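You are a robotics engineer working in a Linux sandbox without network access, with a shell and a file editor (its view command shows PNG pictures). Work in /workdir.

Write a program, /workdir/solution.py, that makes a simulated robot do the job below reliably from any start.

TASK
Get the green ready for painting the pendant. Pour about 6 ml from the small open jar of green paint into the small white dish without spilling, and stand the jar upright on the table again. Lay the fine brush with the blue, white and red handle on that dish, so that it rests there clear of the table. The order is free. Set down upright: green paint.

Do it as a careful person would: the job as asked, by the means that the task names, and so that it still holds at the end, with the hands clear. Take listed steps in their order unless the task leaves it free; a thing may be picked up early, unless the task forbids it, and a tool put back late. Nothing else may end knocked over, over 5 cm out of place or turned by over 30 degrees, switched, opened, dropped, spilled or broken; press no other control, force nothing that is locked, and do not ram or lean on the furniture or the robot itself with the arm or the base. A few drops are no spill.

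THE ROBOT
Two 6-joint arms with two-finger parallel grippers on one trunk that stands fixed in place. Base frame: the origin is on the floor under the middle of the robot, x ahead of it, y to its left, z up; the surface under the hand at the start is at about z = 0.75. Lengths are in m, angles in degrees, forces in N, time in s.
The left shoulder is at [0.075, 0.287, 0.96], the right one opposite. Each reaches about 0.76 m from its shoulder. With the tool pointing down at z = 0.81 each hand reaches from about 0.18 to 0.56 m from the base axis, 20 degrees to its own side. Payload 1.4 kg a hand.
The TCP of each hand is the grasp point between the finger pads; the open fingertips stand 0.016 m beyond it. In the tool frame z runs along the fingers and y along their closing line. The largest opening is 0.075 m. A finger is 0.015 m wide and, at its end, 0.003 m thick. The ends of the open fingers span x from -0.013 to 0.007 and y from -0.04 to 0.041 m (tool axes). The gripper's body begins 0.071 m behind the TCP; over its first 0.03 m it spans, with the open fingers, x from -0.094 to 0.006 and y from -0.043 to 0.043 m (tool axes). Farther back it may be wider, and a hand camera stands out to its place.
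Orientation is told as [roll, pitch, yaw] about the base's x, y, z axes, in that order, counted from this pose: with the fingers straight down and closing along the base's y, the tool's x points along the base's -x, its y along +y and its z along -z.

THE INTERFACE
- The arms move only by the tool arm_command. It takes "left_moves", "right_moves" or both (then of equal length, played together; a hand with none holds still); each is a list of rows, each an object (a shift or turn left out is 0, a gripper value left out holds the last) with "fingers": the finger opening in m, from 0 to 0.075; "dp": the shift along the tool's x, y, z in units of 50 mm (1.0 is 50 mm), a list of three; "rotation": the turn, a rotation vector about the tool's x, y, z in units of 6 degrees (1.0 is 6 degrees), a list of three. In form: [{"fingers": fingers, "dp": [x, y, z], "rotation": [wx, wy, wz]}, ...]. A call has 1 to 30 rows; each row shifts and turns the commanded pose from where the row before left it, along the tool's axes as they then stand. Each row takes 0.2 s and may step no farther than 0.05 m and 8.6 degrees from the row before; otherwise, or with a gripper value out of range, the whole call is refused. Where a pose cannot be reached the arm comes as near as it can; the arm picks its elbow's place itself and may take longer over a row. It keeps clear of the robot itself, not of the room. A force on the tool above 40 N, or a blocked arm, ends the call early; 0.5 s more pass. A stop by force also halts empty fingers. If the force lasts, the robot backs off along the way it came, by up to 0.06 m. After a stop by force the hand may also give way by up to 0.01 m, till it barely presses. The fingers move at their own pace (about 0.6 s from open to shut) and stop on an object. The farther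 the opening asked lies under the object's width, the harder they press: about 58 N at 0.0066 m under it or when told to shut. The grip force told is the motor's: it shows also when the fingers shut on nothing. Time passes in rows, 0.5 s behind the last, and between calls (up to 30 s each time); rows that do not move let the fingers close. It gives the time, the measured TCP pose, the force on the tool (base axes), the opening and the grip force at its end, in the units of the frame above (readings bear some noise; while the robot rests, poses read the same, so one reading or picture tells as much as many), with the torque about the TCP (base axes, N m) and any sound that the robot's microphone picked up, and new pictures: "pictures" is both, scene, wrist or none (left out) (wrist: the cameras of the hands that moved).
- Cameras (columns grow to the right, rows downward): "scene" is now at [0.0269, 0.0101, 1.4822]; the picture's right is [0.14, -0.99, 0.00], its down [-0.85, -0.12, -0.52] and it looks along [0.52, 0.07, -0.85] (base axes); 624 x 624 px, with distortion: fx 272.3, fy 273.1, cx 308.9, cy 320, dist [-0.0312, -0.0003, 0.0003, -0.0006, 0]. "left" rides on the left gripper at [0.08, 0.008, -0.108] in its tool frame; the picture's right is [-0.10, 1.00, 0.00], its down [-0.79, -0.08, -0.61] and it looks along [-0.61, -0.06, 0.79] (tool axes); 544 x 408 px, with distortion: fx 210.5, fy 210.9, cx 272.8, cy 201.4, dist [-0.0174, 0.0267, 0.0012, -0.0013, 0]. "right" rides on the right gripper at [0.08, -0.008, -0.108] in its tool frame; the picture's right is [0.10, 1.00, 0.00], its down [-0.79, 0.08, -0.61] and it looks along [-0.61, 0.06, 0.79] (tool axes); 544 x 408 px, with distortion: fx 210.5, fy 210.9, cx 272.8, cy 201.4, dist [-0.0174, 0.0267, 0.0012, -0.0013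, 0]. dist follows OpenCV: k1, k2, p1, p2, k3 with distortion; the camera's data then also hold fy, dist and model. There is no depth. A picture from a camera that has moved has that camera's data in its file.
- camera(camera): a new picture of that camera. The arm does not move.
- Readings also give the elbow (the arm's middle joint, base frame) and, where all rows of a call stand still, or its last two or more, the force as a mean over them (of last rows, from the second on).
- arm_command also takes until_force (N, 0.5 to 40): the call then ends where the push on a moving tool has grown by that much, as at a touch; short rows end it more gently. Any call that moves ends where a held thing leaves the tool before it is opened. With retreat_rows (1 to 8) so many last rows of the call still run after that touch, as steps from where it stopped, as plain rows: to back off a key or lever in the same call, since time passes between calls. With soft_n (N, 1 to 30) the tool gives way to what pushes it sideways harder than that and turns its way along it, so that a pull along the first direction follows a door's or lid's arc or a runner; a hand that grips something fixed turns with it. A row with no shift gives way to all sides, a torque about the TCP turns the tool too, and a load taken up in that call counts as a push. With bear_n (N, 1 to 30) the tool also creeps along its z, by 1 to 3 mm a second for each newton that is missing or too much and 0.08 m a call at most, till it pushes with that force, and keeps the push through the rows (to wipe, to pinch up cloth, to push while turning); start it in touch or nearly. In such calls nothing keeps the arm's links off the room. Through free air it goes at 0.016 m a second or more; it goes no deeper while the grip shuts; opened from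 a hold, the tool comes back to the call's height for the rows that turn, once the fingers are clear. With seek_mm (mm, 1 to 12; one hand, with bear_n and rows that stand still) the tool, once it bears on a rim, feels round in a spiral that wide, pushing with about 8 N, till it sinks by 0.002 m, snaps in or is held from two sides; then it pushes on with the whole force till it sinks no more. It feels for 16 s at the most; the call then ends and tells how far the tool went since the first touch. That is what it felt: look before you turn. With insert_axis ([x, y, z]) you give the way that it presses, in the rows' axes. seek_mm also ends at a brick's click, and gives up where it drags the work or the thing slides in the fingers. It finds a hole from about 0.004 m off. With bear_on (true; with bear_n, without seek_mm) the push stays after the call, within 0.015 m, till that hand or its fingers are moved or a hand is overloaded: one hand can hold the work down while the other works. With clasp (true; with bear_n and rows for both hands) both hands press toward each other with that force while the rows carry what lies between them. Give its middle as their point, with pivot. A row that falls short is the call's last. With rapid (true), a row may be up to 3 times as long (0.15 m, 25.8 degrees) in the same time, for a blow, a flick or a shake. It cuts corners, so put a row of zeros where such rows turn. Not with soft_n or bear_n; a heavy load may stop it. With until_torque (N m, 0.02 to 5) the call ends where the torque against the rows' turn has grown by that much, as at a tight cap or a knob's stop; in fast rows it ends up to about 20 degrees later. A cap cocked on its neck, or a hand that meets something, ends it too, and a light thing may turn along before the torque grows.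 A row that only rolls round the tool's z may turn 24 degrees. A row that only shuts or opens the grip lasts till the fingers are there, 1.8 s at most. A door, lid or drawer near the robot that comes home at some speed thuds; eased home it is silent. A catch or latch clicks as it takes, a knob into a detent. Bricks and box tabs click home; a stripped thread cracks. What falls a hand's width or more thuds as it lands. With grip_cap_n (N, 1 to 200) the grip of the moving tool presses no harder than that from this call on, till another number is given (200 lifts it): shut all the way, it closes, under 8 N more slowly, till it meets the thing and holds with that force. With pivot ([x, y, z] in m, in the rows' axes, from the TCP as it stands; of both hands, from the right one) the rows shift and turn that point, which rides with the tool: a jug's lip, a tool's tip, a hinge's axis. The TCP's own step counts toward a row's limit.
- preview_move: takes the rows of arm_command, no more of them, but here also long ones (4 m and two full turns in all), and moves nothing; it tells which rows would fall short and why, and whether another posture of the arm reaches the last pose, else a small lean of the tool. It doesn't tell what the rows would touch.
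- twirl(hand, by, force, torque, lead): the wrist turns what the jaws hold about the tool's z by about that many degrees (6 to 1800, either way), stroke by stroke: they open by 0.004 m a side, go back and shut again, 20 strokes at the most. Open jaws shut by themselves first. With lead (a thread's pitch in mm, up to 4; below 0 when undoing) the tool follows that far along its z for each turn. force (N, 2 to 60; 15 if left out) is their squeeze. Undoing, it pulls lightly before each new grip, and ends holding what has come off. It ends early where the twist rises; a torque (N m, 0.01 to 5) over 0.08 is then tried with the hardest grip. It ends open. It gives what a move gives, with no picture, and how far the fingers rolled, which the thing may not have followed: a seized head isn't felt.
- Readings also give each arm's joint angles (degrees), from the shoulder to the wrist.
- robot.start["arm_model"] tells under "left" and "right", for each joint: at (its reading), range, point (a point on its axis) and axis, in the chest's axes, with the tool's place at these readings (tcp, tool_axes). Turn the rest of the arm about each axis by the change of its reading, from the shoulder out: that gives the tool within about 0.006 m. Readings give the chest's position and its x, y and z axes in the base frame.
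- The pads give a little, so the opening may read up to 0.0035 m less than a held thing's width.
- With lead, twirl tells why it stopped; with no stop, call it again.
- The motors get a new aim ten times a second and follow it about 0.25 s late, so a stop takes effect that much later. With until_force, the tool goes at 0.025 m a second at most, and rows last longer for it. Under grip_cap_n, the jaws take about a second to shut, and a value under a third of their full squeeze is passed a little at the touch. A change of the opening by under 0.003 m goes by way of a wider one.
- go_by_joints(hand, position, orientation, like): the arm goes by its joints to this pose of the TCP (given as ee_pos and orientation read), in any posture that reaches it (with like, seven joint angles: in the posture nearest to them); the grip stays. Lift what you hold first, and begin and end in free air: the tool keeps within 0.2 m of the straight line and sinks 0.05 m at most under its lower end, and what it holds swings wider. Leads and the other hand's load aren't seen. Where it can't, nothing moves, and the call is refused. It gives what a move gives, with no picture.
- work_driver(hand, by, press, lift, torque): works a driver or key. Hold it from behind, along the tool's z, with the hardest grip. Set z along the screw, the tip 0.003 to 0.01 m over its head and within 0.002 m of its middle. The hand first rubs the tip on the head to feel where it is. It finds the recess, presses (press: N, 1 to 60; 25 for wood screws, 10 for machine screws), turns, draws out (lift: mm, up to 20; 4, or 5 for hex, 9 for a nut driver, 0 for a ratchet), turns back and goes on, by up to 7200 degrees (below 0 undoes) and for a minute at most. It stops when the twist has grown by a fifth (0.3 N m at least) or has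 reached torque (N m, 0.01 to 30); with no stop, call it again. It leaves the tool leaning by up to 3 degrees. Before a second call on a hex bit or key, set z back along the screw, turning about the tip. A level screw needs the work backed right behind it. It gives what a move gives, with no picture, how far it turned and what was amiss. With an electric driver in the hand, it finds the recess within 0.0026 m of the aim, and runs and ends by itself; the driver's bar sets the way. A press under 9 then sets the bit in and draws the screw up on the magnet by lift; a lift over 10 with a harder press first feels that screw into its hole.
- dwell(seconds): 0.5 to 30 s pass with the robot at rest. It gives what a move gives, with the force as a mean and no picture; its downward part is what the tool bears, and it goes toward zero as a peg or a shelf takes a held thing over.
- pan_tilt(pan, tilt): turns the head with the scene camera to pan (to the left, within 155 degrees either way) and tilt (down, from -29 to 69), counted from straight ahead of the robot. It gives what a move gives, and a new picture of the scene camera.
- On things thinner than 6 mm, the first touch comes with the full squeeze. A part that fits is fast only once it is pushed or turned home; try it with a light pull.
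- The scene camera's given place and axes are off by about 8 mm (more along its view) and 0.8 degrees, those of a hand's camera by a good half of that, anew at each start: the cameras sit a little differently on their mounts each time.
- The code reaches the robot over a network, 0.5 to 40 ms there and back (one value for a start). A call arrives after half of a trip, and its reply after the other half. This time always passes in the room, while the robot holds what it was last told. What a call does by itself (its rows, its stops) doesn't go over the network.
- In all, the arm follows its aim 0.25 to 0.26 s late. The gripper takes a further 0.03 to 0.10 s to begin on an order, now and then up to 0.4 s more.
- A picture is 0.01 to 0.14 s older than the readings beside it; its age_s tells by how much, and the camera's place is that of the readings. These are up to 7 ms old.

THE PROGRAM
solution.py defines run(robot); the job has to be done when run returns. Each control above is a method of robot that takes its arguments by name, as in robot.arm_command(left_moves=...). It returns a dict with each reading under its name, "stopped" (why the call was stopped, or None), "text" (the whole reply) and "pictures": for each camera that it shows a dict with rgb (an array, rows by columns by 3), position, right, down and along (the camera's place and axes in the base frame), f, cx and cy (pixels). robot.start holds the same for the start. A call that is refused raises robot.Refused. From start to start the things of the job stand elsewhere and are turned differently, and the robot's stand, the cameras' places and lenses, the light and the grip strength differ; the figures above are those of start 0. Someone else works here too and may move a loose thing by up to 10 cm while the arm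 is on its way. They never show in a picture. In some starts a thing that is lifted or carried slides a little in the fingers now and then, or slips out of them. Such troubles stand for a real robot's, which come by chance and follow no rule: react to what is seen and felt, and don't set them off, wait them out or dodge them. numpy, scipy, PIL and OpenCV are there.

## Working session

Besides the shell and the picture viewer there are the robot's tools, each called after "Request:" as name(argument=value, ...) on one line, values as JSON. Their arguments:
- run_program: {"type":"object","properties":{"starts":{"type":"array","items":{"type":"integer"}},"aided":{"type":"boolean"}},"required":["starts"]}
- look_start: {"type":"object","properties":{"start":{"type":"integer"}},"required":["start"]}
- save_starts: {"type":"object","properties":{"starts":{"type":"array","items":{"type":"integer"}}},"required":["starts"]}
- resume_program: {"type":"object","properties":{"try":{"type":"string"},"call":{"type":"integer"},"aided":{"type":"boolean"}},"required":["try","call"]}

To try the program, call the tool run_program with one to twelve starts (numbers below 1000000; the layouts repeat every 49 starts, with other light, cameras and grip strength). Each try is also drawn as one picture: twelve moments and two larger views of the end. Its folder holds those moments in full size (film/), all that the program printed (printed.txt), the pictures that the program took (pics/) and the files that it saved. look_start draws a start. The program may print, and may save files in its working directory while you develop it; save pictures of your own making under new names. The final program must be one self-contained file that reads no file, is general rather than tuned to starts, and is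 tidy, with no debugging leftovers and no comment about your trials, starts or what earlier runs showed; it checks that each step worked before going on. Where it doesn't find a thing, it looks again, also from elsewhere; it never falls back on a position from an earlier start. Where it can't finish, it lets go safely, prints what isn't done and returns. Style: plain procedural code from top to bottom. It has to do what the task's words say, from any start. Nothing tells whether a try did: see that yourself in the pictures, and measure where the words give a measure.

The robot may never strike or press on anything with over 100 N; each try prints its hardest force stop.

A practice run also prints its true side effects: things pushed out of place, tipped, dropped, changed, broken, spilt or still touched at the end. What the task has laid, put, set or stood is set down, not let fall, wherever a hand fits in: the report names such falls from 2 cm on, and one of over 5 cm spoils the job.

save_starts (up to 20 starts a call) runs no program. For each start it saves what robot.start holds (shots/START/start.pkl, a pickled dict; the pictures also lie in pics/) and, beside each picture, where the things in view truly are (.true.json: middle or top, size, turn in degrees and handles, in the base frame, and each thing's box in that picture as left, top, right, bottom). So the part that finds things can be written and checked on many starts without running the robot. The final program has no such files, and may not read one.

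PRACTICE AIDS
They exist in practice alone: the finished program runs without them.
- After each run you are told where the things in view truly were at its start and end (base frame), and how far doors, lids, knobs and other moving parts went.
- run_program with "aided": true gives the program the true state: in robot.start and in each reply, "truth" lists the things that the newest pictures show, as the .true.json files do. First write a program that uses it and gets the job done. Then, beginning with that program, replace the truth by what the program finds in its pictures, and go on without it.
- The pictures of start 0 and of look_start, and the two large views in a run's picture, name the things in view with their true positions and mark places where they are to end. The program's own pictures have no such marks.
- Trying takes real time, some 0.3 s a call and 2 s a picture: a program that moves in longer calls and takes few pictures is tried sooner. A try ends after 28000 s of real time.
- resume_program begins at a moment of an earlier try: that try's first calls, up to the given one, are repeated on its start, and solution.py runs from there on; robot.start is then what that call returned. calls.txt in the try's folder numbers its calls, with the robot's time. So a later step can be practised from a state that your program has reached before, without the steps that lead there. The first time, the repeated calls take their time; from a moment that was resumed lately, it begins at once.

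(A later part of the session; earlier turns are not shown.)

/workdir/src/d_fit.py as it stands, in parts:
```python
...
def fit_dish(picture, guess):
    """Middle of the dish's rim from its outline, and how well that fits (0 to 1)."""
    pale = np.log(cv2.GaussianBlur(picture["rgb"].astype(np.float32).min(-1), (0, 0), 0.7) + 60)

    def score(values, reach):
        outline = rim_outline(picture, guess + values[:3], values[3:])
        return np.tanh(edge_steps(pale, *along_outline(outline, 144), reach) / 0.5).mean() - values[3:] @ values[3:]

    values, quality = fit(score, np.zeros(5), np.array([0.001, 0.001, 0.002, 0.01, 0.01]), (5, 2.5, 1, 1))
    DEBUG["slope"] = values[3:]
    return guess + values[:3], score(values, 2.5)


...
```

```bash
cd /workdir && cat src/g_brush.py src/h_run.py build.py summ.sh harness.py
```

```text
# ---------------------------------------------------------------- the brush

def brush_pose(place, yaw, lean, tip):
    """The pose with the fingertips at a place, leaning along a level brush and tipped about it."""
    roll, pitch, yaw = Rotation.from_euler("yxz", [-lean, tip, yaw], degrees=True).as_euler("xyz", degrees=True)
    return pose_with(FINGER_TIP, place, yaw, -pitch, roll)


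def over_brush(pose):
    """From a pose at the brush, one above it for a first look."""
    return moved(pose, np.interp(pose[0] - PLATE_X, [0.07, 0.11], [0.12, 0.07]) * UP)


def over_dish(pose):
    """From a pose at the dish, the one above it from which the camera sees the whole rim."""
    return moved(pose, 0.04 * UP + 0.02 * heading(pose[3]))


def clears_plate(pose, margin):
    """Whether the hand's camera keeps off the robot's plate."""
    camera = from_tool(pose, CAMERA)
    return np.hypot(max(camera[0] - margin - PLATE_X, 0), max(camera[2] - PLATE_Z, 0)) > CAMERA_RADIUS + 0.012


def laying_pose(job, hand, lean, start, dish, margin):
    """A pose in reach that has the brush, taken at a lean, level across the dish; or None."""
    twist_now = wrap(start[3] - outward(job, hand, start))
    choices = [(twist, 0) for twist in range(-90, 91, 30)]
    choices += [(twist, tip) for twist in (-80, 80) for tip in range(10, 51, 10)]
    for twist, tip in sorted(choices, key=lambda choice: abs(choice[0] - twist_now) + 8 * choice[1]):
        pose = brush_pose(dish, outward(job, hand, dish) + twist, lean, -np.sign(twist) * tip)
        path = [*swing(job, hand, start, over_dish(pose)), moved(pose, -0.01 * UP)]
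        if clears_plate(pose, margin) and has_leeway(job, hand, path, margin):
            LOG("lay", hand, twist, tip, margin)
            return pose
    return None


def choose_brush_grip(job, hands, margins, middle, along):
    """A hand, and its yaw, lean and tip, with which the brush can be taken from above and laid on the dish."""
    for hand in hands:
        set_fingers(job, hand, BRUSH_OPENING)
    for margin, (lean, tip) in product(margins, BRUSH_GRIPS):
        choices = []
        for hand, yaw in product(hands, (along, along + 180)):
            pose, twist = brush_pose(middle, yaw, lean, tip), abs(wrap(yaw - outward(job, hand, middle)))
            if twist > 115 or (hand, lean, tip) in job.missed or not clears_plate(pose, margin):
                continue
            turned = [brush_pose(middle, yaw + turn, lean, tip) for turn in (-200 * margin, 200 * margin)]
            if has_leeway(job, hand, [*map(over_brush, turned), moved(pose, -0.01 * UP)], margin):
                laying = laying_pose(job, hand, lean, over_brush(pose), job.seen["dish"], margin)
                if laying is not None:
                    cost = abs(laying[5]) + gap(middle, shoulder(job, hand)) + twist / 1000
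                    choices.append((cost, hand, (yaw, lean, tip)))
        if choices:
            LOG("brush grip", margin, min(choices))
            return min(choices)[1:]
    job.missed.clear()
    raise Setback("no arm reaches both the brush and the dish")


def look_at_brush(job, hand, middle, yaw, within=0.03):
    """Middle and yaw of the brush, which has to lie near the given ones."""
    yaws = yaw + np.arange(-12, 12.1, 1.0)
    found = search_brush(hand_picture(job, hand), middle, (0.13, 0.13), job.seen["dish"], 0.001, yaws)
    LOG("truth", TRUTH("fine paint brush"))
    if found is None or gap(found[0], middle) > within:
        raise Setback("the brush is not where it was expected")
    return found


def face_brush(job):
    """Bring a hand over the brush and find it with that hand's camera; tell the hand, the middle and the grip."""
    middle, along = job.seen["brush"]
    hand, (yaw, lean, tip) = choose_brush_grip(job, list(SIDE), BRUSH_MARGINS, middle, along)
    swing_to(job, hand, over_brush(brush_pose(middle, yaw, lean, tip)))
    set_fingers(job, hand, 0.05)
    middle, yaw = look_at_brush(job, hand, middle, yaw, 0.06)
    set_fingers(job, hand, BRUSH_OPENING)
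    pose = brush_pose(middle, yaw, lean, tip)
    if tip or not has_leeway(job, hand, [over_brush(pose), pose], CLOSE_MARGINS[0]):
        hand, (yaw, lean, tip) = choose_brush_grip(job, [hand], CLOSE_MARGINS, middle, yaw)
        swing_to(job, hand, over_brush(brush_pose(middle, yaw, lean, tip)))
    return hand, middle, (yaw, lean, tip)


def take_brush(job):
    """Come down over the middle of the brush, feel for the table, grip and lift."""
    hand, middle, (yaw, lean, tip) = face_brush(job)
    move(job, hand, [brush_pose(middle + 0.025 * UP, yaw, lean, tip)])
    for attempt in range(3):
        middle, yaw = look_at_brush(job, hand, middle, yaw)
        if attempt and abs((middle - from_tool(measured(job, hand), FINGER_TIP)) @ heading(yaw + 90)) < 0.0025:
            break
        goal = brush_pose(middle + 0.016 * UP, yaw, lean, tip)
        move(job, hand, [moved(goal, (job.command[hand] - measured(job, hand))[:3])])
    lower_to_touch(job, hand)
    pose = measured(job, hand)
    table = min(from_tool(pose, FINGER_CORNER * [side, 1, 1])[2] for side in (1, -1))
    middle, yaw = look_at_brush(job, hand, at_height(middle, table + BRUSH_RADIUS), yaw)
    LOG("brush in tool", to_tool(pose, middle), yaw - pose[3])
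    width = set_fingers(job, hand, 0.0)
    if not 0.0015 < width < 0.009:
        job.missed.add((hand, lean, tip))
        raise Setback("the fingers did not close on the brush")
    job.held = SimpleNamespace(name="brush", hand=hand, width=width, taken=pose, lean=lean,
                               middle=to_tool(pose, middle) * [1, 0, 1])
    rise(job, hand)


def bring_brush_over_dish(job):
    """Carry the held brush to just above the dish, and follow the dish if it has been moved; tell the pose."""
    held, hand = job.held, job.held.hand
    for _ in range(4):
        dish = job.seen["dish"]
        poses = (laying_pose(job, hand, held.lean, job.command[hand], dish, margin) for margin in BRUSH_MARGINS)
        pose = next((pose for pose in poses if pose is not None), None)
        if pose is None:
            break
        swing_to(job, hand, over_dish(pose), 0.02)
        if look_at_dish(job, hand_picture(job, hand)) < 0.03:
            move(job, hand, [pose_with(held.middle, job.seen["dish"] + 0.02 * UP, *pose[3:])])
            if look_at_dish(job, hand_picture(job, hand)) < 0.02:
                return pose
            rise(job, hand)
    raise Setback(f"the {hand} arm does not reach the dish")


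def lay_brush(job):
    """Lower the held brush on to the rim of the dish, let go and see that it rests there."""
    held, hand = job.held, job.held.hand
    pose, dish = bring_brush_over_dish(job), job.seen["dish"]
    LOG("truth", TRUTH("fine paint brush"))
    nudge(job, hand, dish + 0.01 * UP - from_tool(measured(job, hand), held.middle))
    lower_to_touch(job, hand)
    LOG("brush over rim", from_tool(measured(job, hand), held.middle) - dish)
    set_fingers(job, hand, 0.012)
    set_fingers(job, hand, 0.025)
    job.held = None
    move(job, hand, [backed(job.command[hand], 0.06)], 0.006)
    set_fingers(job, hand, 0.07)
    look_at_brush(job, hand, dish + BRUSH_RADIUS * UP, yaw_of(axes_of(pose)[:, 1]) + 90, RESTING_GAP)
    LOG("LAID", DEBUG["brush"][1] - dish)


def do_brush(job):
    """Lay the brush on the dish, unless it is seen to rest there."""
    picture = survey(job, "brush")
    if gap(seen_on(picture, job.seen["brush"][0], RIM_Z), job.seen["dish"]) > RESTING_GAP:
        take_brush(job)
        lay_brush(job)


# ---------------------------------------------------------------- the job

def let_go(job):
    """Set down whatever is held, open the hands and take them clear."""
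    if job.held and job.held.name == "jar":
        stand_jar(job, [job.held.hand])
    elif job.held:
        swing_to(job, job.held.hand, moved(job.held.taken, 0.06 * UP), 0.02)
        move(job, job.held.hand, [moved(job.held.taken, 0.01 * UP)])
        lower_to_touch(job, job.held.hand)
        job.held = None
    for hand in SIDE:
        set_fingers(job, hand, min(job.reading[hand + "_width"] + 0.025, 0.07))
        park(job, hand)


def carry_out(job, step):
    """Try a step till it has worked; tell whether it has."""
    for attempt in range(TRIES):
        try:
            if attempt:
                let_go(job)
            step(job)
            return True
        except (Setback, job.robot.Refused) as trouble:
            print("Setback:", trouble)
    return False


def run(robot):
    job = SimpleNamespace(robot=robot, reading=robot.start, command={}, camera_shift={}, held=None, seen={},
                          grid=level_grid(WORK_MIDDLE, WORK_HALF, 0.003), room=None, missed=set())
    for hand in SIDE:
        job.command[hand], job.camera_shift[hand] = measured(job, hand), np.zeros(3)
    for hand in SIDE:
        park(job, hand)
        calibrate_camera(job, hand)
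    for name, step in (("pouring the paint", do_pouring), ("standing the jar upright", do_standing),
                       ("laying the brush on the dish", do_brush), ("taking the hands clear", let_go)):
        if not carry_out(job, step):
            print("Not done:", name)
    LOG("FINAL", survey(job, "jar"), survey(job, "brush"))
"""build.py [dev|final] [extra.py]: concatenates src/ into solution.py"""
import sys,glob,re
s=''.join(open(f).read() for f in sorted(glob.glob('/workdir/src/[a-y]_*.py')))
if sys.argv[1]=='dev':
    for f in sys.argv[2:]: s+='\n'+open(f).read()
    s+=open('/workdir/harness.py').read()
else:
    s=''.join(l for l in s.splitlines(True) if not re.match(r'\s*(LOG\(|DEBUG\[)',l))
    assert 'LOG' not in s and 'DEBUG' not in s and 'TRUTH' not in s
compile(s,'solution.py','exec')
open('/workdir/solution.py','w').write(s);print(len(s.splitlines()),'lines')
for d in $(ls -d runs/$1_start* | sort -V); do echo "== $d"; grep -h "^GRIP\|^POUR\|^AREA [1-9]\|^LAID\|^PRINT\|!!\|^END" $d/log.txt | sed 's/ \[[^]]*\] \[[^]]*\] F .*!!/ !!/; s/ hand out of reach, approached as far as the arm can//' | cut -c1-${2:-130}; done


# ======== development harness ========
import pickle as _pickle, builtins as _builtins, time as _time
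DEBUG = {}
_S = {"n": 0, "truth": {}, "t0": _time.time()}
def _fmt(v):
    if isinstance(v, (float, np.floating)): return "%.4g" % v
    if isinstance(v, (np.ndarray, list, tuple)): return "[" + " ".join(_fmt(round(float(x), 4)) if isinstance(x, (float, int, np.number)) else _fmt(x) for x in v) + "]"
    return str(v)
def LOG(*a):
    with open("log.txt", "a") as f: f.write(" ".join(_fmt(x) for x in a) + "\n")
def print(*a):
    LOG("PRINT", *a); _builtins.print(*a)
def TRUTH(name):
    t = _S["truth"].get(name)
    return t and [t["centre"], t.get("yaw"), t.get("tilt")]
class _Wrap:
    def __init__(s, robot): s.r = robot; s.start = robot.start; s.Refused = robot.Refused; s.last = robot.start
    def __getattr__(s, name):
        def call(**kw):
            r = getattr(s.r, name)(**kw); _S["n"] += 1
            for t in r.get("truth") or []: _S["truth"][t["name"]] = t
            if "left_ee_pos" in r: s.last = r
            if name == "arm_command":
                h = "left" if "left_moves" in kw else "right"
                ex = [l for l in r["text"].split("\n") if not l.startswith(("left_", "right_", "chest", "head", "clock", "stops so")) and "joints allow" not in l]
                LOG("   #%d t=%.1f" % (_S["n"], r["clock"]), h[0] + ("P" if r.get("pictures") else ""), len(kw[h + "_moves"]), r[h + "_ee_pos"], r[h + "_orientation"], "F", r[h + "_ft_force"], "w", r[h + "_width"], r[h + "_grasp_force"], *(["!!"] + ex if ex else []))
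            if name == "preview_move": LOG("      pv", list(kw)[0][0], r["text"][:150])
            if r.get("pictures"):
                keep = {k: v for k, v in s.last.items() if k not in ("pictures", "arm_model")}
                keep.update(pictures=r["pictures"], truth=r.get("truth"))
                _pickle.dump(keep, open("c%03d_%s.pkl" % (_S["n"], list(r["pictures"])[0]), "wb"))
                if name != "arm_command": LOG("   #%d picture" % _S["n"], list(r["pictures"])[0])
            return r
        return call
_run = run
def run(robot):
    w = _Wrap(robot)
    try: _run(w)
    except Exception:
        import traceback; print(traceback.format_exc()[-900:])
    LOG("END calls", _S["n"], "clock", w.last["clock"], "real", _time.time() - _S["t0"])
```

```bash
cd /workdir && sed -i 's/    values, quality = fit(score, np.zeros(5)/    values, _ = fit(score, np.zeros(5)/' src/d_fit.py && python build.py dev
```

```text
1191 lines
```

Request:
run_program(starts=[56,52,50,53,70,66,76,77,86,57], aided=true)

```text
start 56: the program ran to its end; ended at 208 s after 238 calls; force stops 0; side effects: none; picture: runs/036_start56/film.png
truly, at the start (base frame, m): green paint jar middle [0.518, -0.204, 0.768], turned 60.0 degrees; mixing dish middle [0.542, 0.057, 0.763], turned 160.0 degrees; work table top [0.765, -0.05, 0.75], turned -90.0 degrees; fine paint brush middle [0.336, -0.146, 0.753], turned 173.0 degrees; sponge middle [0.53, -0.55, 0.766]; wooden liner brush middle [0.515, -0.395, 0.753], turned 103.0 degrees; half-painted pendant middle [0.55, -0.052, 0.751], turned -90.0 degrees; flat paint brush middle [0.505, 0.285, 0.754], turned -98.0 degrees; cotton bud middle [0.585, -0.41, 0.752], turned 70.0 degrees; resin brush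 middle [0.538, 0.285, 0.753], turned -94.0 degrees; cotton bud middle [0.608, -0.435, 0.752], turned 81.0 degrees; necklace middle [0.622, -0.512, 0.752], turned -90.0 degrees
truly, at the end (base frame, m): green paint jar middle [0.59, 0.186, 0.768], turned 96.0 degrees; mixing dish middle [0.54, 0.056, 0.763], turned 154.0 degrees; work table top [0.765, -0.05, 0.75], turned -90.0 degrees; fine paint brush middle [0.537, 0.057, 0.778], turned 141.0 degrees; wooden liner brush middle [0.515, -0.395, 0.753], turned 103.0 degrees; pencil middle [0.48, 0.57, 0.754], turned -86.0 degrees; yellow pendant middle [0.58, 0.51, 0.805], turned -90.0 degrees; sponge middle [0.53, -0.55, 0.766]; banding wheel middle [0.58, 0.51, 0.798], turned to -0.0 degrees (shut 0.0, open 360.0); flat paint brush middle [0.505, 0.285, 0.754], turned -98.0 degrees; cotton bud middle [0.585, -0.41, 0.752], turned 70.0 degrees; banding wheel base middle [0.58, 0.51, 0.768], turned -90.0 degrees; resin brush middle [0.538, 0.285, 0.753], turned -94.0 degrees; cotton bud middle [0.608, -0.435, 0.752], turned 81.0 degrees; blue paint jar lid middle [0.625, -0.325, 0.785], turned -80.0 degrees; necklace middle [0.622, -0.512, 0.752], turned -90.0 degrees
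truly, parts that move: banding wheel turns from 0 (shut) to 360 (open) degrees: -0 at the start, -0 to -0 on the way, -0 at the end
Setback: the brush is not where it was expected

start 52: the program ran to its end; ended at 239 s after 323 calls; force stops 0; side effects: none; picture: runs/036_start52/film.png
truly, at the start (base frame, m): green paint jar middle [0.662, -0.027, 0.768], turned 26.0 degrees; mixing dish middle [0.522, 0.119, 0.763], turned -162.0 degrees; work table top [0.715, 0.0, 0.75], turned -90.0 degrees; fine paint brush middle [0.436, -0.137, 0.753], turned 2.0 degrees; half-painted pendant middle [0.5, -0.001, 0.751], turned -90.0 degrees; flat paint brush middle [0.455, 0.335, 0.754], turned -98.0 degrees; green paint jar lid middle [0.552, -0.097, 0.755], turned -90.0 degrees; resin brush middle [0.488, 0.335, 0.753], turned -94.0 degrees; wooden liner brush middle [0.465, -0.345, 0.753], turned 103.0 degrees; blue paint jar lid middle [0.575, -0.275, 0.785], turned -80.0 degrees; blue paint jar middle [0.575, -0.275, 0.768], turned -80.0 degrees; cotton bud middle [0.535, -0.36, 0.752], turned 70.0 degrees; red and white earring middle [0.647, -0.174, 0.751], turned 122.0 degrees; cotton bud middle [0.558, -0.385, 0.752], turned 81.0 degrees
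truly, at the end (base frame, m): green paint jar middle [0.661, 0.157, 0.768], turned 46.0 degrees; mixing dish middle [0.52, 0.109, 0.763], turned -151.0 degrees; work table top [0.715, 0.0, 0.75], turned -90.0 degrees; fine paint brush middle [0.518, 0.116, 0.778], turned -41.0 degrees; flat paint brush middle [0.455, 0.335, 0.754], turned -98.0 degrees; yellow pendant middle [0.53, 0.56, 0.805], turned -90.0 degrees; sponge middle [0.48, -0.5, 0.766]; banding wheel middle [0.53, 0.56, 0.798], turned to -0.0 degrees (shut 0.0, open 360.0); resin brush middle [0.488, 0.335, 0.753], turned -94.0 degrees; wooden liner brush middle [0.465, -0.345, 0.753], turned 103.0 degrees; pencil middle [0.43, 0.62, 0.754], turned -86.0 degrees; banding wheel base middle [0.53, 0.56, 0.768], turned -90.0 degrees; cotton bud middle [0.535, -0.36, 0.752], turned 70.0 degrees; cotton bud middle [0.558, -0.385, 0.752], turned 81.0 degrees; necklace middle [0.572, -0.462, 0.752], turned -90.0 degrees; blue paint jar lid middle [0.575, -0.275, 0.785], turned -80.0 degrees
truly, parts that move: banding wheel turns from 0 (shut) to 360 (open) degrees: -0 at the start, -0 to -0 on the way, -0 at the end
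Setback: the brush is not where it was expected

start 50: the program ran to its end; ended at 228 s after 291 calls; force stops 0; side effects: none; picture: runs/036_start50/film.png
truly, at the start (base frame, m): green paint jar middle [0.684, -0.081, 0.768], turned -50.0 degrees; mixing dish middle [0.493, 0.167, 0.763], turned -3.0 degrees; work table top [0.765, 0.0, 0.75], turned -90.0 degrees; fine paint brush middle [0.336, -0.071, 0.753], turned -138.0 degrees; sponge middle [0.53, -0.5, 0.766]; wooden liner brush middle [0.515, -0.345, 0.753], turned 103.0 degrees; flat paint brush middle [0.505, 0.335, 0.754], turned -98.0 degrees; resin brush middle [0.538, 0.335, 0.753], turned -94.0 degrees; half-painted pendant middle [0.55, -0.002, 0.751], turned -90.0 degrees; cotton bud middle [0.585, -0.36, 0.752], turned 70.0 degrees; cotton bud middle [0.608, -0.385, 0.752], turned 81.0 degrees; necklace middle [0.622, -0.462, 0.752], turned -90.0 degrees; blue paint jar lid middle [0.625, -0.275, 0.785], turned -80.0 degrees; blue paint jar middle [0.625, -0.275, 0.768], turned -80.0 degrees
truly, at the end (base frame, m): green paint jar middle [0.613, 0.084, 0.768], turned -19.0 degrees; mixing dish middle [0.493, 0.167, 0.763], turned -3.0 degrees; work table top [0.765, 0.0, 0.75], turned -90.0 degrees; fine paint brush middle [0.497, 0.16, 0.778], turned -104.0 degrees; sponge middle [0.53, -0.5, 0.766]; wooden liner brush middle [0.515, -0.345, 0.753], turned 103.0 degrees; flat paint brush middle [0.505, 0.335, 0.754], turned -98.0 degrees; yellow pendant middle [0.58, 0.56, 0.805], turned -90.0 degrees; banding wheel middle [0.58, 0.56, 0.798], turned to -0.0 degrees (shut 0.0, open 360.0); resin brush middle [0.538, 0.335, 0.753], turned -94.0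 degrees; pencil middle [0.48, 0.62, 0.754], turned -86.0 degrees; cotton bud middle [0.585, -0.36, 0.752], turned 70.0 degrees; banding wheel base middle [0.58, 0.56, 0.768], turned -90.0 degrees; cotton bud middle [0.608, -0.385, 0.752], turned 81.0 degrees; necklace middle [0.622, -0.462, 0.752], turned -90.0 degrees; blue paint jar lid middle [0.625, -0.275, 0.785], turned -80.0 degrees
truly, parts that move: banding wheel turns from 0 (shut) to 360 (open) degrees: -0 at the start, -0 to -0 on the way, -0 at the end

start 53: the program ran to its end; ended at 175 s after 203 calls; force stops 0; side effects: none; picture: runs/036_start53/film.png
truly, at the start (base frame, m): green paint jar middle [0.576, -0.01, 0.768], turned -140.0 degrees; mixing dish middle [0.498, 0.121, 0.763], turned 148.0 degrees; work table top [0.715, 0.0, 0.75], turned -90.0 degrees; fine paint brush middle [0.437, -0.175, 0.753], turned 15.0 degrees; half-painted pendant middle [0.5, -0.001, 0.751], turned -90.0 degrees; green paint jar lid middle [0.552, -0.097, 0.755], turned -90.0 degrees; flat paint brush middle [0.455, 0.335, 0.754], turned -98.0 degrees; wooden liner brush middle [0.465, -0.345, 0.753], turned 103.0 degrees; resin brush middle [0.488, 0.335, 0.753], turned -94.0 degrees; blue paint jar lid middle [0.575, -0.275, 0.785], turned -80.0 degrees; blue paint jar middle [0.575, -0.275, 0.768], turned -80.0 degrees; cotton bud middle [0.535, -0.36, 0.752], turned 70.0 degrees; red and white earring middle [0.647, -0.174, 0.751], turned 122.0 degrees; cotton bud middle [0.558, -0.385, 0.752], turned 81.0 degrees; yellow paint jar lid middle [0.705, 0.128, 0.785], turned -68.0 degrees
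truly, at the end (base frame, m): green paint jar middle [0.622, 0.042, 0.768], turned -123.0 degrees; mixing dish middle [0.497, 0.119, 0.763], turned 143.0 degrees; work table top [0.715, 0.0, 0.75], turned -90.0 degrees; fine paint brush middle [0.497, 0.121, 0.778], turned -37.0 degrees; sponge middle [0.48, -0.5, 0.766]; flat paint brush middle [0.455, 0.335, 0.754], turned -98.0 degrees; yellow pendant middle [0.53, 0.56, 0.805], turned -90.0 degrees; wooden liner brush middle [0.465, -0.345, 0.753], turned 103.0 degrees; banding wheel middle [0.53, 0.56, 0.798], turned to -0.0 degrees (shut 0.0, open 360.0); resin brush middle [0.488, 0.335, 0.753], turned -94.0 degrees; pencil middle [0.43, 0.62, 0.754], turned -86.0 degrees; banding wheel base middle [0.53, 0.56, 0.768], turned -90.0 degrees; cotton bud middle [0.535, -0.36, 0.752], turned 70.0 degrees; cotton bud middle [0.558, -0.385, 0.752], turned 81.0 degrees; necklace middle [0.572, -0.462, 0.752], turned -90.0 degrees; blue paint jar lid middle [0.575, -0.275, 0.785], turned -80.0 degrees
truly, parts that move: banding wheel turns from 0 (shut) to 360 (open) degrees: -0 at the start, -0 to -0 on the way, -0 at the end

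start 70: the program ran to its end; ended at 268 s after 392 calls; force stops 0; side effects: none; picture: runs/036_start70/film.png
truly, at the start (base frame, m): green paint jar middle [0.654, -0.093, 0.768], turned 28.0 degrees; mixing dish middle [0.39, 0.247, 0.763], turned 88.0 degrees; work table top [0.765, 0.05, 0.75], turned -90.0 degrees; fine paint brush middle [0.312, -0.143, 0.753], turned -38.0 degrees; sponge middle [0.53, -0.45, 0.766]; wooden liner brush middle [0.515, -0.295, 0.753], turned 103.0 degrees; flat paint brush middle [0.505, 0.385, 0.754], turned -98.0 degrees; resin brush middle [0.538, 0.385, 0.753], turned -94.0 degrees; half-painted pendant middle [0.55, 0.048, 0.751], turned -90.0 degrees; cotton bud middle [0.585, -0.31, 0.752], turned 70.0 degrees; cotton bud middle [0.608, -0.335, 0.752], turned 81.0 degrees; necklace middle [0.622, -0.412, 0.752], turned -90.0 degrees; blue paint jar lid middle [0.625, -0.225, 0.785], turned -80.0 degrees; blue paint jar middle [0.625, -0.225, 0.768], turned -80.0 degrees; green paint jar lid middle [0.602, -0.047, 0.755], turned -90.0 degrees
truly, at the end (base frame, m): green paint jar middle [0.504, 0.164, 0.768], turned 48.0 degrees; mixing dish middle [0.391, 0.24, 0.763], turned 73.0 degrees; work table top [0.765, 0.05, 0.75], turned -90.0 degrees; fine paint brush middle [0.385, 0.237, 0.778], turned -27.0 degrees; sponge middle [0.53, -0.45, 0.766]; flat paint brush middle [0.505, 0.385, 0.754], turned -98.0 degrees; resin brush middle [0.538, 0.385, 0.753], turned -94.0 degrees; wooden liner brush middle [0.515, -0.295, 0.753], turned 103.0 degrees; yellow pendant middle [0.58, 0.61, 0.805], turned -90.0 degrees; banding wheel middle [0.58, 0.61, 0.798], turned to -0.0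 degrees (shut 0.0, open 360.0); cotton bud middle [0.585, -0.31, 0.752], turned 70.0 degrees; pencil middle [0.48, 0.67, 0.754], turned -86.0 degrees; necklace middle [0.622, -0.412, 0.752], turned -90.0 degrees; cotton bud middle [0.608, -0.335, 0.752], turned 81.0 degrees; banding wheel base middle [0.58, 0.61, 0.768], turned -90.0 degrees; blue paint jar lid middle [0.625, -0.225, 0.785], turned -80.0 degrees
truly, parts that move: banding wheel turns from 0 (shut) to 360 (open) degrees: -0 at the start, -0 to -0 on the way, -0 at the end
Setback: the dish is not where it was expected

start 66: the program ran to its end; ended at 169 s after 183 calls; force stops 0; side effects: none; picture: runs/036_start66/film.png
truly, at the start (base frame, m): green paint jar middle [0.632, 0.036, 0.768], turned -93.0 degrees; mixing dish middle [0.255, 0.1, 0.763], turned 154.0 degrees; work table top [0.715, 0.1, 0.75], turned -90.0 degrees; fine paint brush middle [0.285, -0.09, 0.753], turned 134.0 degrees; half-painted pendant middle [0.5, 0.099, 0.751], turned -90.0 degrees; wooden liner brush middle [0.465, -0.245, 0.753], turned 103.0 degrees; blue paint jar lid middle [0.575, -0.175, 0.785], turned -80.0 degrees; flat paint brush middle [0.455, 0.435, 0.754], turned -98.0 degrees; blue paint jar middle [0.575, -0.175, 0.768], turned -80.0 degrees; green paint jar lid middle [0.552, 0.003, 0.755], turned -90.0 degrees; resin brush middle [0.488, 0.435, 0.753], turned -94.0 degrees; cotton bud middle [0.535, -0.26, 0.752], turned 70.0 degrees; cotton bud middle [0.558, -0.285, 0.752], turned 81.0 degrees; sponge middle [0.48, -0.4, 0.766]; red and white earring middle [0.647, -0.074, 0.751], turned 122.0 degrees; yellow paint jar lid middle [0.705, 0.228, 0.785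], turned -68.0 degrees
truly, at the end (base frame, m): green paint jar middle [0.37, 0.007, 0.768], turned -151.0 degrees; mixing dish middle [0.255, 0.1, 0.763], turned 154.0 degrees; work table top [0.715, 0.1, 0.75], turned -90.0 degrees; fine paint brush middle [0.253, 0.106, 0.778], turned 157.0 degrees; flat paint brush middle [0.455, 0.435, 0.754], turned -98.0 degrees; resin brush middle [0.488, 0.435, 0.753], turned -94.0 degrees; sponge middle [0.48, -0.4, 0.766]; wooden liner brush middle [0.465, -0.245, 0.753], turned 103.0 degrees; banding wheel middle [0.53, 0.66, 0.798], turned to -0.0 degrees (shut 0.0, open 360.0); necklace middle [0.572, -0.362, 0.752], turned -90.0 degrees; banding wheel base middle [0.53, 0.66, 0.768], turned -90.0 degrees; cotton bud middle [0.535, -0.26, 0.752], turned 70.0 degrees; cotton bud middle [0.558, -0.285, 0.752], turned 81.0 degrees; pencil middle [0.43, 0.72, 0.754], turned -86.0 degrees; square pendant blank middle [0.65, 0.51, 0.752], turned -84.0 degrees; hair dryer switch middle [0.69, -0.474, 0.792], slid to -0.0 (shut 0.0, open 0.024)
truly, parts that move: banding wheel turns from 0 (shut) to 360 (open) degrees: -0 at the start, -0 to -0 on the way, -0 at the end; hair dryer switch slides from 0 (shut) to 24 (open) mm: -0 at the start, -0 to -0 on the way, -0 at the end

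start 76: the program ran to its end; ended at 329 s after 590 calls; force stops 0; side effects: jar green tipped; spilled 3 ml or g; something was spilt; picture: runs/036_start76/film.png
truly, at the start (base frame, m): green paint jar middle [0.64, -0.035, 0.768], turned -36.0 degrees; mixing dish middle [0.253, 0.115, 0.763], turned 134.0 degrees; work table top [0.715, 0.05, 0.75], turned -90.0 degrees; fine paint brush middle [0.252, -0.117, 0.753], turned 42.0 degrees; sponge middle [0.48, -0.45, 0.766]; wooden liner brush middle [0.465, -0.295, 0.753], turned 103.0 degrees; half-painted pendant middle [0.5, 0.049, 0.751], turned -90.0 degrees; cotton bud middle [0.535, -0.31, 0.752], turned 70.0 degrees; flat paint brush middle [0.455, 0.385, 0.754], turned -98.0 degrees; necklace middle [0.572, -0.412, 0.752], turned -90.0 degrees; cotton bud middle [0.558, -0.335, 0.752], turned 81.0 degrees; resin brush middle [0.488, 0.385, 0.753], turned -94.0 degrees; blue paint jar lid middle [0.575, -0.225, 0.785], turned -80.0 degrees; blue paint jar middle [0.575, -0.225, 0.768], turned -80.0 degrees; green paint jar lid middle [0.552, -0.047, 0.755], turned -90.0 degrees; water glass middle [0.65, -0.315, 0.787], turned -90.0 degrees
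truly, at the end (base frame, m): green paint jar middle [0.502, -0.038, 0.764], turned -101.0 degrees; mixing dish middle [0.253, 0.115, 0.763], turned 134.0 degrees; work table top [0.715, 0.05, 0.75], turned -90.0 degrees; fine paint brush middle [0.255, 0.119, 0.778], turned 7.0 degrees; sponge middle [0.48, -0.45, 0.766]; flat paint brush middle [0.455, 0.385, 0.754], turned -98.0 degrees; resin brush middle [0.488, 0.385, 0.753], turned -94.0 degrees; wooden liner brush middle [0.465, -0.295, 0.753], turned 103.0 degrees; yellow pendant middle [0.53, 0.61, 0.805], turned -90.0 degrees; banding wheel middle [0.53, 0.61, 0.798], turned to -0.0 degrees (shut 0.0, open 360.0); necklace middle [0.572, -0.412, 0.752], turned -90.0 degrees; cotton bud middle [0.535, -0.31, 0.752], turned 70.0 degrees; cotton bud middle [0.558, -0.335, 0.752], turned 81.0 degrees; banding wheel base middle [0.53, 0.61, 0.768], turned -90.0 degrees; pencil middle [0.43, 0.67, 0.754], turned -86.0 degrees; blue paint jar lid middle [0.575, -0.225, 0.785], turned -80.0 degrees
truly, parts that move: banding wheel turns from 0 (shut) to 360 (open) degrees: -0 at the start, -0 to -0 on the way, -0 at the end
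Setback: the jar is not standing where it was expected
Setback: the jar is not standing where it was expected
Setback: the jar is not standing where it was expected
Setback: the jar is not standing where it was expected
Setback: the jar is not standing where it was expected
Setback: the jar is not standing where it was expected
Setback: the jar is not standing where it was expected
Not done: pouring the paint
Setback: the jar is not standing where it was expected
Setback: the jar is not standing where it was expected
Setback: the jar is not standing where it was expected
Setback: the jar is not standing where it was expected
Setback: the jar is not standing where it was expected
Setback: the jar is not standing where it was expected
Setback: the jar is not standing where it was expected
Not done: standing the jar upright
Setback: the brush is not where it was expected

start 77: the program ran to its end; ended at 205 s after 229 calls; force stops 0; side effects: none; picture: runs/036_start77/film.png
truly, at the start (base frame, m): green paint jar middle [0.627, -0.052, 0.768], turned 79.0 degrees; mixing dish middle [0.247, 0.086, 0.763], turned -127.0 degrees; work table top [0.715, 0.0, 0.75], turned -90.0 degrees; fine paint brush middle [0.295, -0.157, 0.753], turned 107.0 degrees; half-painted pendant middle [0.5, -0.001, 0.751], turned -90.0 degrees; green paint jar lid middle [0.552, -0.097, 0.755], turned -90.0 degrees; wooden liner brush middle [0.465, -0.345, 0.753], turned 103.0 degrees; blue paint jar lid middle [0.575, -0.275, 0.785], turned -80.0 degrees; flat paint brush middle [0.455, 0.335, 0.754], turned -98.0 degrees; blue paint jar middle [0.575, -0.275, 0.768], turned -80.0 degrees; resin brush middle [0.488, 0.335, 0.753], turned -94.0 degrees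; cotton bud middle [0.535, -0.36, 0.752], turned 70.0 degrees; red and white earring middle [0.647, -0.174, 0.751], turned 122.0 degrees; cotton bud middle [0.558, -0.385, 0.752], turned 81.0 degrees
truly, at the end (base frame, m): green paint jar middle [0.34, -0.011, 0.768], turned 39.0 degrees; mixing dish middle [0.247, 0.086, 0.763], turned -127.0 degrees; work table top [0.715, 0.0, 0.75], turned -90.0 degrees; fine paint brush middle [0.251, 0.094, 0.778], turned 92.0 degrees; sponge middle [0.48, -0.5, 0.766]; wooden liner brush middle [0.465, -0.345, 0.753], turned 103.0 degrees; yellow pendant middle [0.53, 0.56, 0.805], turned -90.0 degrees; flat paint brush middle [0.455, 0.335, 0.754], turned -98.0 degrees; banding wheel middle [0.53, 0.56, 0.798], turned to -0.0 degrees (shut 0.0, open 360.0); cotton bud middle [0.535, -0.36, 0.752], turned 70.0 degrees; resin brush middle [0.488, 0.335, 0.753], turned -94.0 degrees; cotton bud middle [0.558, -0.385, 0.752], turned 81.0 degrees; pencil middle [0.43, 0.62, 0.754], turned -86.0 degrees; necklace middle [0.572, -0.462, 0.752], turned -90.0 degrees; banding wheel base middle [0.53, 0.56, 0.768], turned -90.0 degrees; blue paint jar lid middle [0.575, -0.275, 0.785], turned -80.0 degrees
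truly, parts that move: banding wheel turns from 0 (shut) to 360 (open) degrees: -0 at the start, -0 to -0 on the way, -0 at the end
Setback: the brush is not where it was expected

start 86: the program ran to its end; ended at 203 s after 256 calls; force stops 0; side effects: none; picture: runs/036_start86/film.png
truly, at the start (base frame, m): green paint jar middle [0.553, 0.028, 0.768], turned 98.0 degrees; mixing dish middle [0.257, 0.117, 0.763], turned 175.0 degrees; work table top [0.715, 0.0, 0.75], turned -90.0 degrees; fine paint brush middle [0.24, -0.191, 0.753], turned 46.0 degrees; half-painted pendant middle [0.5, -0.001, 0.751], turned -90.0 degrees; green paint jar lid middle [0.552, -0.097, 0.755], turned -90.0 degrees; flat paint brush middle [0.455, 0.335, 0.754], turned -98.0 degrees; wooden liner brush middle [0.465, -0.345, 0.753], turned 103.0 degrees; resin brush middle [0.488, 0.335, 0.753], turned -94.0 degrees; blue paint jar lid middle [0.575, -0.275, 0.785], turned -80.0 degrees; blue paint jar middle [0.575, -0.275, 0.768], turned -80.0 degrees
truly, at the end (base frame, m): green paint jar middle [0.373, 0.037, 0.768], turned 110.0 degrees; mixing dish middle [0.257, 0.117, 0.763], turned 175.0 degrees; work table top [0.715, 0.0, 0.75], turned -90.0 degrees; fine paint brush middle [0.256, 0.118, 0.778], turned -21.0 degrees; sponge middle [0.48, -0.5, 0.766]; flat paint brush middle [0.455, 0.335, 0.754], turned -98.0 degrees; yellow pendant middle [0.53, 0.56, 0.805], turned -90.0 degrees; wooden liner brush middle [0.465, -0.345, 0.753], turned 103.0 degrees; banding wheel middle [0.53, 0.56, 0.798], turned to -0.0 degrees (shut 0.0, open 360.0); resin brush middle [0.488, 0.335, 0.753], turned -94.0 degrees; pencil middle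 [0.43, 0.62, 0.754], turned -86.0 degrees; cotton bud middle [0.535, -0.36, 0.752], turned 70.0 degrees; banding wheel base middle [0.53, 0.56, 0.768], turned -90.0 degrees; cotton bud middle [0.558, -0.385, 0.752], turned 81.0 degrees; necklace middle [0.572, -0.462, 0.752], turned -90.0 degrees; blue paint jar lid middle [0.575, -0.275, 0.785], turned -80.0 degrees
truly, parts that move: banding wheel turns from 0 (shut) to 360 (open) degrees: -0 at the start, -0 to -0 on the way, -0 at the end
Setback: the jar has slid in the fingers

start 57: the program ran to its end; ended at 230 s after 264 calls; force stops 0; side effects: none; picture: runs/036_start57/film.png
truly, at the start (base frame, m): green paint jar middle [0.712, 0.004, 0.768], turned 97.0 degrees; mixing dish middle [0.294, 0.132, 0.763], turned -111.0 degrees; work table top [0.765, 0.05, 0.75], turned -90.0 degrees; fine paint brush middle [0.268, -0.078, 0.753], turned 91.0 degrees; sponge middle [0.53, -0.45, 0.766]; wooden liner brush middle [0.515, -0.295, 0.753], turned 103.0 degrees; half-painted pendant middle [0.55, 0.048, 0.751], turned -90.0 degrees; flat paint brush middle [0.505, 0.385, 0.754], turned -98.0 degrees; cotton bud middle [0.585, -0.31, 0.752], turned 70.0 degrees; resin brush middle [0.538, 0.385, 0.753], turned -94.0 degrees; cotton bud middle [0.608, -0.335, 0.752], turned 81.0 degrees; necklace middle [0.622, -0.412, 0.752], turned -90.0 degrees; blue paint jar lid middle [0.625, -0.225, 0.785], turned -80.0 degrees; green paint jar lid middle [0.602, -0.047, 0.755], turned -90.0 degrees
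truly, at the end (base frame, m): green paint jar middle [0.41, 0.056, 0.768], turned 119.0 degrees; mixing dish middle [0.294, 0.132, 0.763], turned -111.0 degrees; work table top [0.765, 0.05, 0.75], turned -90.0 degrees; fine paint brush middle [0.294, 0.135, 0.778], turned -26.0 degrees; flat paint brush middle [0.505, 0.385, 0.754], turned -98.0 degrees; sponge middle [0.53, -0.45, 0.766]; resin brush middle [0.538, 0.385, 0.753], turned -94.0 degrees; wooden liner brush middle [0.515, -0.295, 0.753], turned 103.0 degrees; yellow pendant middle [0.58, 0.61, 0.805], turned -90.0 degrees; banding wheel middle [0.58, 0.61, 0.798], turned to -0.0 degrees (shut 0.0, open 360.0); pencil middle [0.48, 0.67, 0.754], turned -86.0 degrees; cotton bud middle [0.585, -0.31, 0.752], turned 70.0 degrees; necklace middle [0.622, -0.412, 0.752], turned -90.0 degrees; cotton bud middle [0.608, -0.335, 0.752], turned 81.0 degrees; banding wheel base middle [0.58, 0.61, 0.768], turned -90.0 degrees; blue paint jar lid middle [0.625, -0.225, 0.785], turned -80.0 degrees
truly, parts that move: banding wheel turns from 0 (shut) to 360 (open) degrees: -0 at the start, -0 to -0 on the way, -0 at the end
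```

```bash
cd /workdir && grep -v " pv " runs/036_start76/log.txt | head -70 | cut -c1-220; grep -H BRIM runs/036_start*/log.txt
```

```text
   #1 t=2.3 l 8 [0.339 0.4411 1.02] [0.3 -49.8 0] F [3.6 1.4 2.2] w 0.0751 0.1
   #2 t=3.0 lP 1 [0.3391 0.441 1.02] [0.2 -49.7 0] F [1.1 0.5 1.4] w 0.0751 0.1
camera left [-0.0006 -0.0026 0.0097] 0.6272
   #3 t=5.2 r 8 [0.3403 -0.4407 1.02] [-0.4 -49.7 0.5] F [3.1 -2.7 2.8] w 0.075 0
   #4 t=5.9 rP 1 [0.3402 -0.4406 1.02] [-0.4 -49.6 0.5] F [2.6 -1.8 1.4] w 0.075 0
camera right [0.0058 0.0054 -0.0047] 0.7048
   #5 picture scene
search_dish 0.7966 [0.264 0.118 0.776]
search_jar 1.016 [0.673 -0.038 0.7685]
way left [100 0 0] [0.01 -0.015]
grip left 15 58 2.887
grip right 0 48 0.2141
   #52 t=10.3 r 3 [0.3403 -0.4402 1.02] [-0.3 -49.7 0.5] F [1.3 -1.5 1.8] w 0.0647 0.2
   #53 t=14.8 r 19 [0.6055 -0.0669 0.8584] [0.4 -49.2 22.8] F [-10.4 -4.6 1.4] w 0.0647 0.1
   #54 t=15.6 rP 1 [0.6057 -0.0672 0.8587] [0.4 -49.3 22.7] F [-4.9 -2.4 -0.5] w 0.0647 0.1
fit_jar [0.6334 -0.0325 0.7811] 0.7747 truth [[0.64 -0.035 0.768] -36 0]
grip right 0 43 0
   #63 t=19.3 r 10 [0.6124 -0.0438 0.8223] [0.2 -44.3 24.5] F [-10.7 -4.7 0.3] w 0.0647 0.2
   #64 t=20.0 rP 1 [0.6125 -0.0437 0.8225] [0.2 -44.3 24.5] F [-5.2 -3.4 -0.1] w 0.0647 0
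fit_jar [0.6322 -0.0322 0.7787] 0.6907 truth [[0.64 -0.035 0.768] -36 0]
miss [0.0196 0.0114 -0.0411] 43
   #67 t=23.4 r 12 [0.6314 -0.0326 0.7811] [0.1 -44.1 24.6] F [-7.7 -3.3 1.5] w 0.0647 0.1
   #68 t=24.2 rP 1 [0.6314 -0.0326 0.7812] [0.1 -44.1 24.6] F [-7 -3.4 0.9] w 0.0647 0.1
fit_jar [0.6362 -0.0299 0.7751] 0.6409 truth [[0.64 -0.035 0.768] -36 0]
miss [0.0047 0.0027 -0.0035] 43
   #71 t=25.6 r 2 [0.637 -0.0294 0.7785] [0.1 -44.3 24.7] F [-7.9 -4.1 1.3] w 0.0647 0.1
   #72 t=26.3 rP 1 [0.637 -0.0293 0.7786] [0.1 -44.3 24.7] F [-6.5 -3.4 2.2] w 0.0647 0.1
fit_jar [0.6367 -0.0289 0.7745] 0.6926 truth [[0.64 -0.035 0.768] -36 0]
miss [-0.0002 0.0005 -0.0014] 43
   #74 t=28.2 r 3 [0.6373 -0.0293 0.7782] [0.1 -43.8 24.7] F [-7.6 -3.6 0.8] w 0.0285 57.8
GRIP 0.0285 57.8 [0.0028 0 0.0024] 43.8
   #76 t=30.8 r 10 [0.631 -0.0331 0.7982] [0.1 -42.9 24.6] F [2.6 1.1 -2] w 0.0285 58
   #77 t=31.5 rP 1 [0.631 -0.0331 0.7983] [0.1 -42.9 24.6] F [4.2 2.2 -1.7] w 0.0285 58.2
held jar [0.0038 -0.0005 0.0007] 0.6987 0.0005074 truth [[0.634 -0.039 0.787] -36 1]
stand at [0.52 -0.035 0.7685] 0 0.156 0.051
   #79 t=34.0 r 7 [0.5641 -0.0319 0.8018] [0.1 -42.6 27.4] F [2 -0.6 -1.1] w 0.0285 58.4
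   #80 t=34.7 rP 1 [0.5641 -0.0319 0.8019] [0.1 -42.6 27.4] F [4.8 1.9 -2] w 0.0285 58.1
held jar [0.0052 -0.0012 -0.0003] 0.7072 0.0009233 truth [[0.568 -0.038 0.792] -33 1]
   #81 t=36.8 r 5 [0.5217 -0.0342 0.7909] [0.1 -42.7 29.5] F [4.9 2.3 -2.3] w 0.0285 58
   #82 t=37.6 rP 1 [0.5216 -0.0341 0.7907] [0.1 -42.7 29.5] F [5.1 2.1 -1.3] w 0.0285 57.7
held jar [0.0029 -0.0002 0.0017] 0.6164 0.0003131 truth [[0.526 -0.04 0.781] -31 1]
   #83 t=39.0 r 2 [0.5265 -0.0308 0.793] [0.1 -44.6 29.5] F [-0.4 0.1 1.9] w 0.0285 58.4
   #84 t=39.7 r 1 [0.5259 -0.0315 0.7887] [0.1 -44.3 29.5] F [0.4 -0.9 0.7] w 0.0285 57.7
   #85 t=40.4 r 1 [0.5269 -0.0312 0.7875] [0.1 -44.6 29.5] F [-1.6 -0.5 2.9] w 0.0285 58.5
   #86 t=41.1 r 1 [0.5282 -0.0298 0.7875] [0.1 -45.1 29.5] F [-0.1 -1.3 3.5] w 0.0285 58
   #87 t=41.9 r 1 [0.5297 -0.0287 0.7873] [0.1 -45.6 29.5] F [-0.2 -0.7 3.5] w 0.0285 58
   #88 t=42.6 r 1 [0.5299 -0.0289 0.7877] [0.1 -45.7 29.5] F [-0.3 0.6 1.5] w 0.0285 58.2
STAND [0.5293 -0.0295 0.7844]
   #89 t=43.9 r 3 [0.53 -0.0291 0.7875] [0 -45.7 29.5] F [-0.8 -0.7 2.2] w 0.0603 0.1
   #90 t=45.9 r 7 [0.516 -0.0369 0.8344] [0 -43.4 29.6] F [1.8 0.8 -2.7] w 0.0603 0.1
   #91 t=46.6 rP 1 [0.516 -0.0369 0.8344] [0 -43.4 29.6] F [2.7 0.9 -2] w 0.0603 0.1
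fit_jar [0.5293 -0.0295 0.7844] -0.2399 truth [[0.502 -0.038 0.764] -101 96]
PRINT Setback: the jar is not standing where it was expected
   #92 t=48.4 l 3 [0.3386 0.4404 1.02] [-0.1 -49.8 0.1] F [-0.9 -1.4 -1.5] w 0.07 0.1
   #93 t=49.8 r 3 [0.5158 -0.0373 0.8344] [0 -43.3 29.6] F [2.7 1.2 -0.6] w 0.0703 0
   #94 t=53.2 r 14 [0.3399 -0.438 1.015] [0.5 -49.8 -0.8] F [-1.4 1.5 -4] w 0.0703 0
   #95 picture scene
search_dish 0.7956 [0.264 0.118 0.776]
search_jar 0.9171 [0.496 -0.038 0.7685]
way left [100 0 0] [0.01 -0.015]
grip left 0 43 0
   #128 t=56.9 l 3 [0.3386 0.4408 1.02] [0 -49.8 0.1] F [-0.3 -0.9 -0.2] w 0.0651 0
   #129 t=61.3 l 19 [0.4393 0.0048 0.8513] [-0.4 -43 -37.8] F [-5.7 5.4 1.1] w 0.0651 0.1
   #130 t=62.0 lP 1 [0.4392 0.0047 0.8514] [-0.4 -43 -37.8] F [-2.8 1.8 0.2] w 0.0651 0
fit_jar [0.4779 -0.0274 0.768] 0.4145 truth [[0.502 -0.038 0.764] -101 96]
PRINT Setback: the jar is not standing where it was expected
   #131 t=64.5 l 3 [0.4395 0.0053 0.8515] [-0.5 -43 -37.7] F [-0.3 0.1 0.5] w 0.07 0
   #132 t=68.0 l 15 [0.3408 0.4385 1.013] [-0.6 -49.5 0.5] F [1.9 -0.8 -1.6] w 0.07 0
   #133 t=69.2 r 3 [0.34 -0.4385 1.016] [0.3 -50 -0.7] F [-0.6 -0.7 -1.5] w 0.0703 0
   #134 picture scene
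runs/036_start50/log.txt:BRIM [0.0004 0.0008 -0.0005] 0.544
runs/036_start52/log.txt:BRIM [-0.0009 0.0017 -0.0002] 0.5061
runs/036_start53/log.txt:BRIM [0.0007 -0.0005 -0.0011] 0.6065
runs/036_start56/log.txt:BRIM [0.004 -0.0009 -0.0072] 0.4695
runs/036_start57/log.txt:BRIM [-0.0003 -0.0004 -0.0007] 0.5201
runs/036_start66/log.txt:BRIM [-0.0024 -0.0043 0.0022] 0.6441
runs/036_start70/log.txt:BRIM [0.0021 -0.0018 -0.0008] 0.6129
runs/036_start77/log.txt:BRIM [-0.0017 -0.0073 -0.0039] 0.6531
runs/036_start86/log.txt:BRIM [-0.001 -0.0043 0.0018] 0.5647
```

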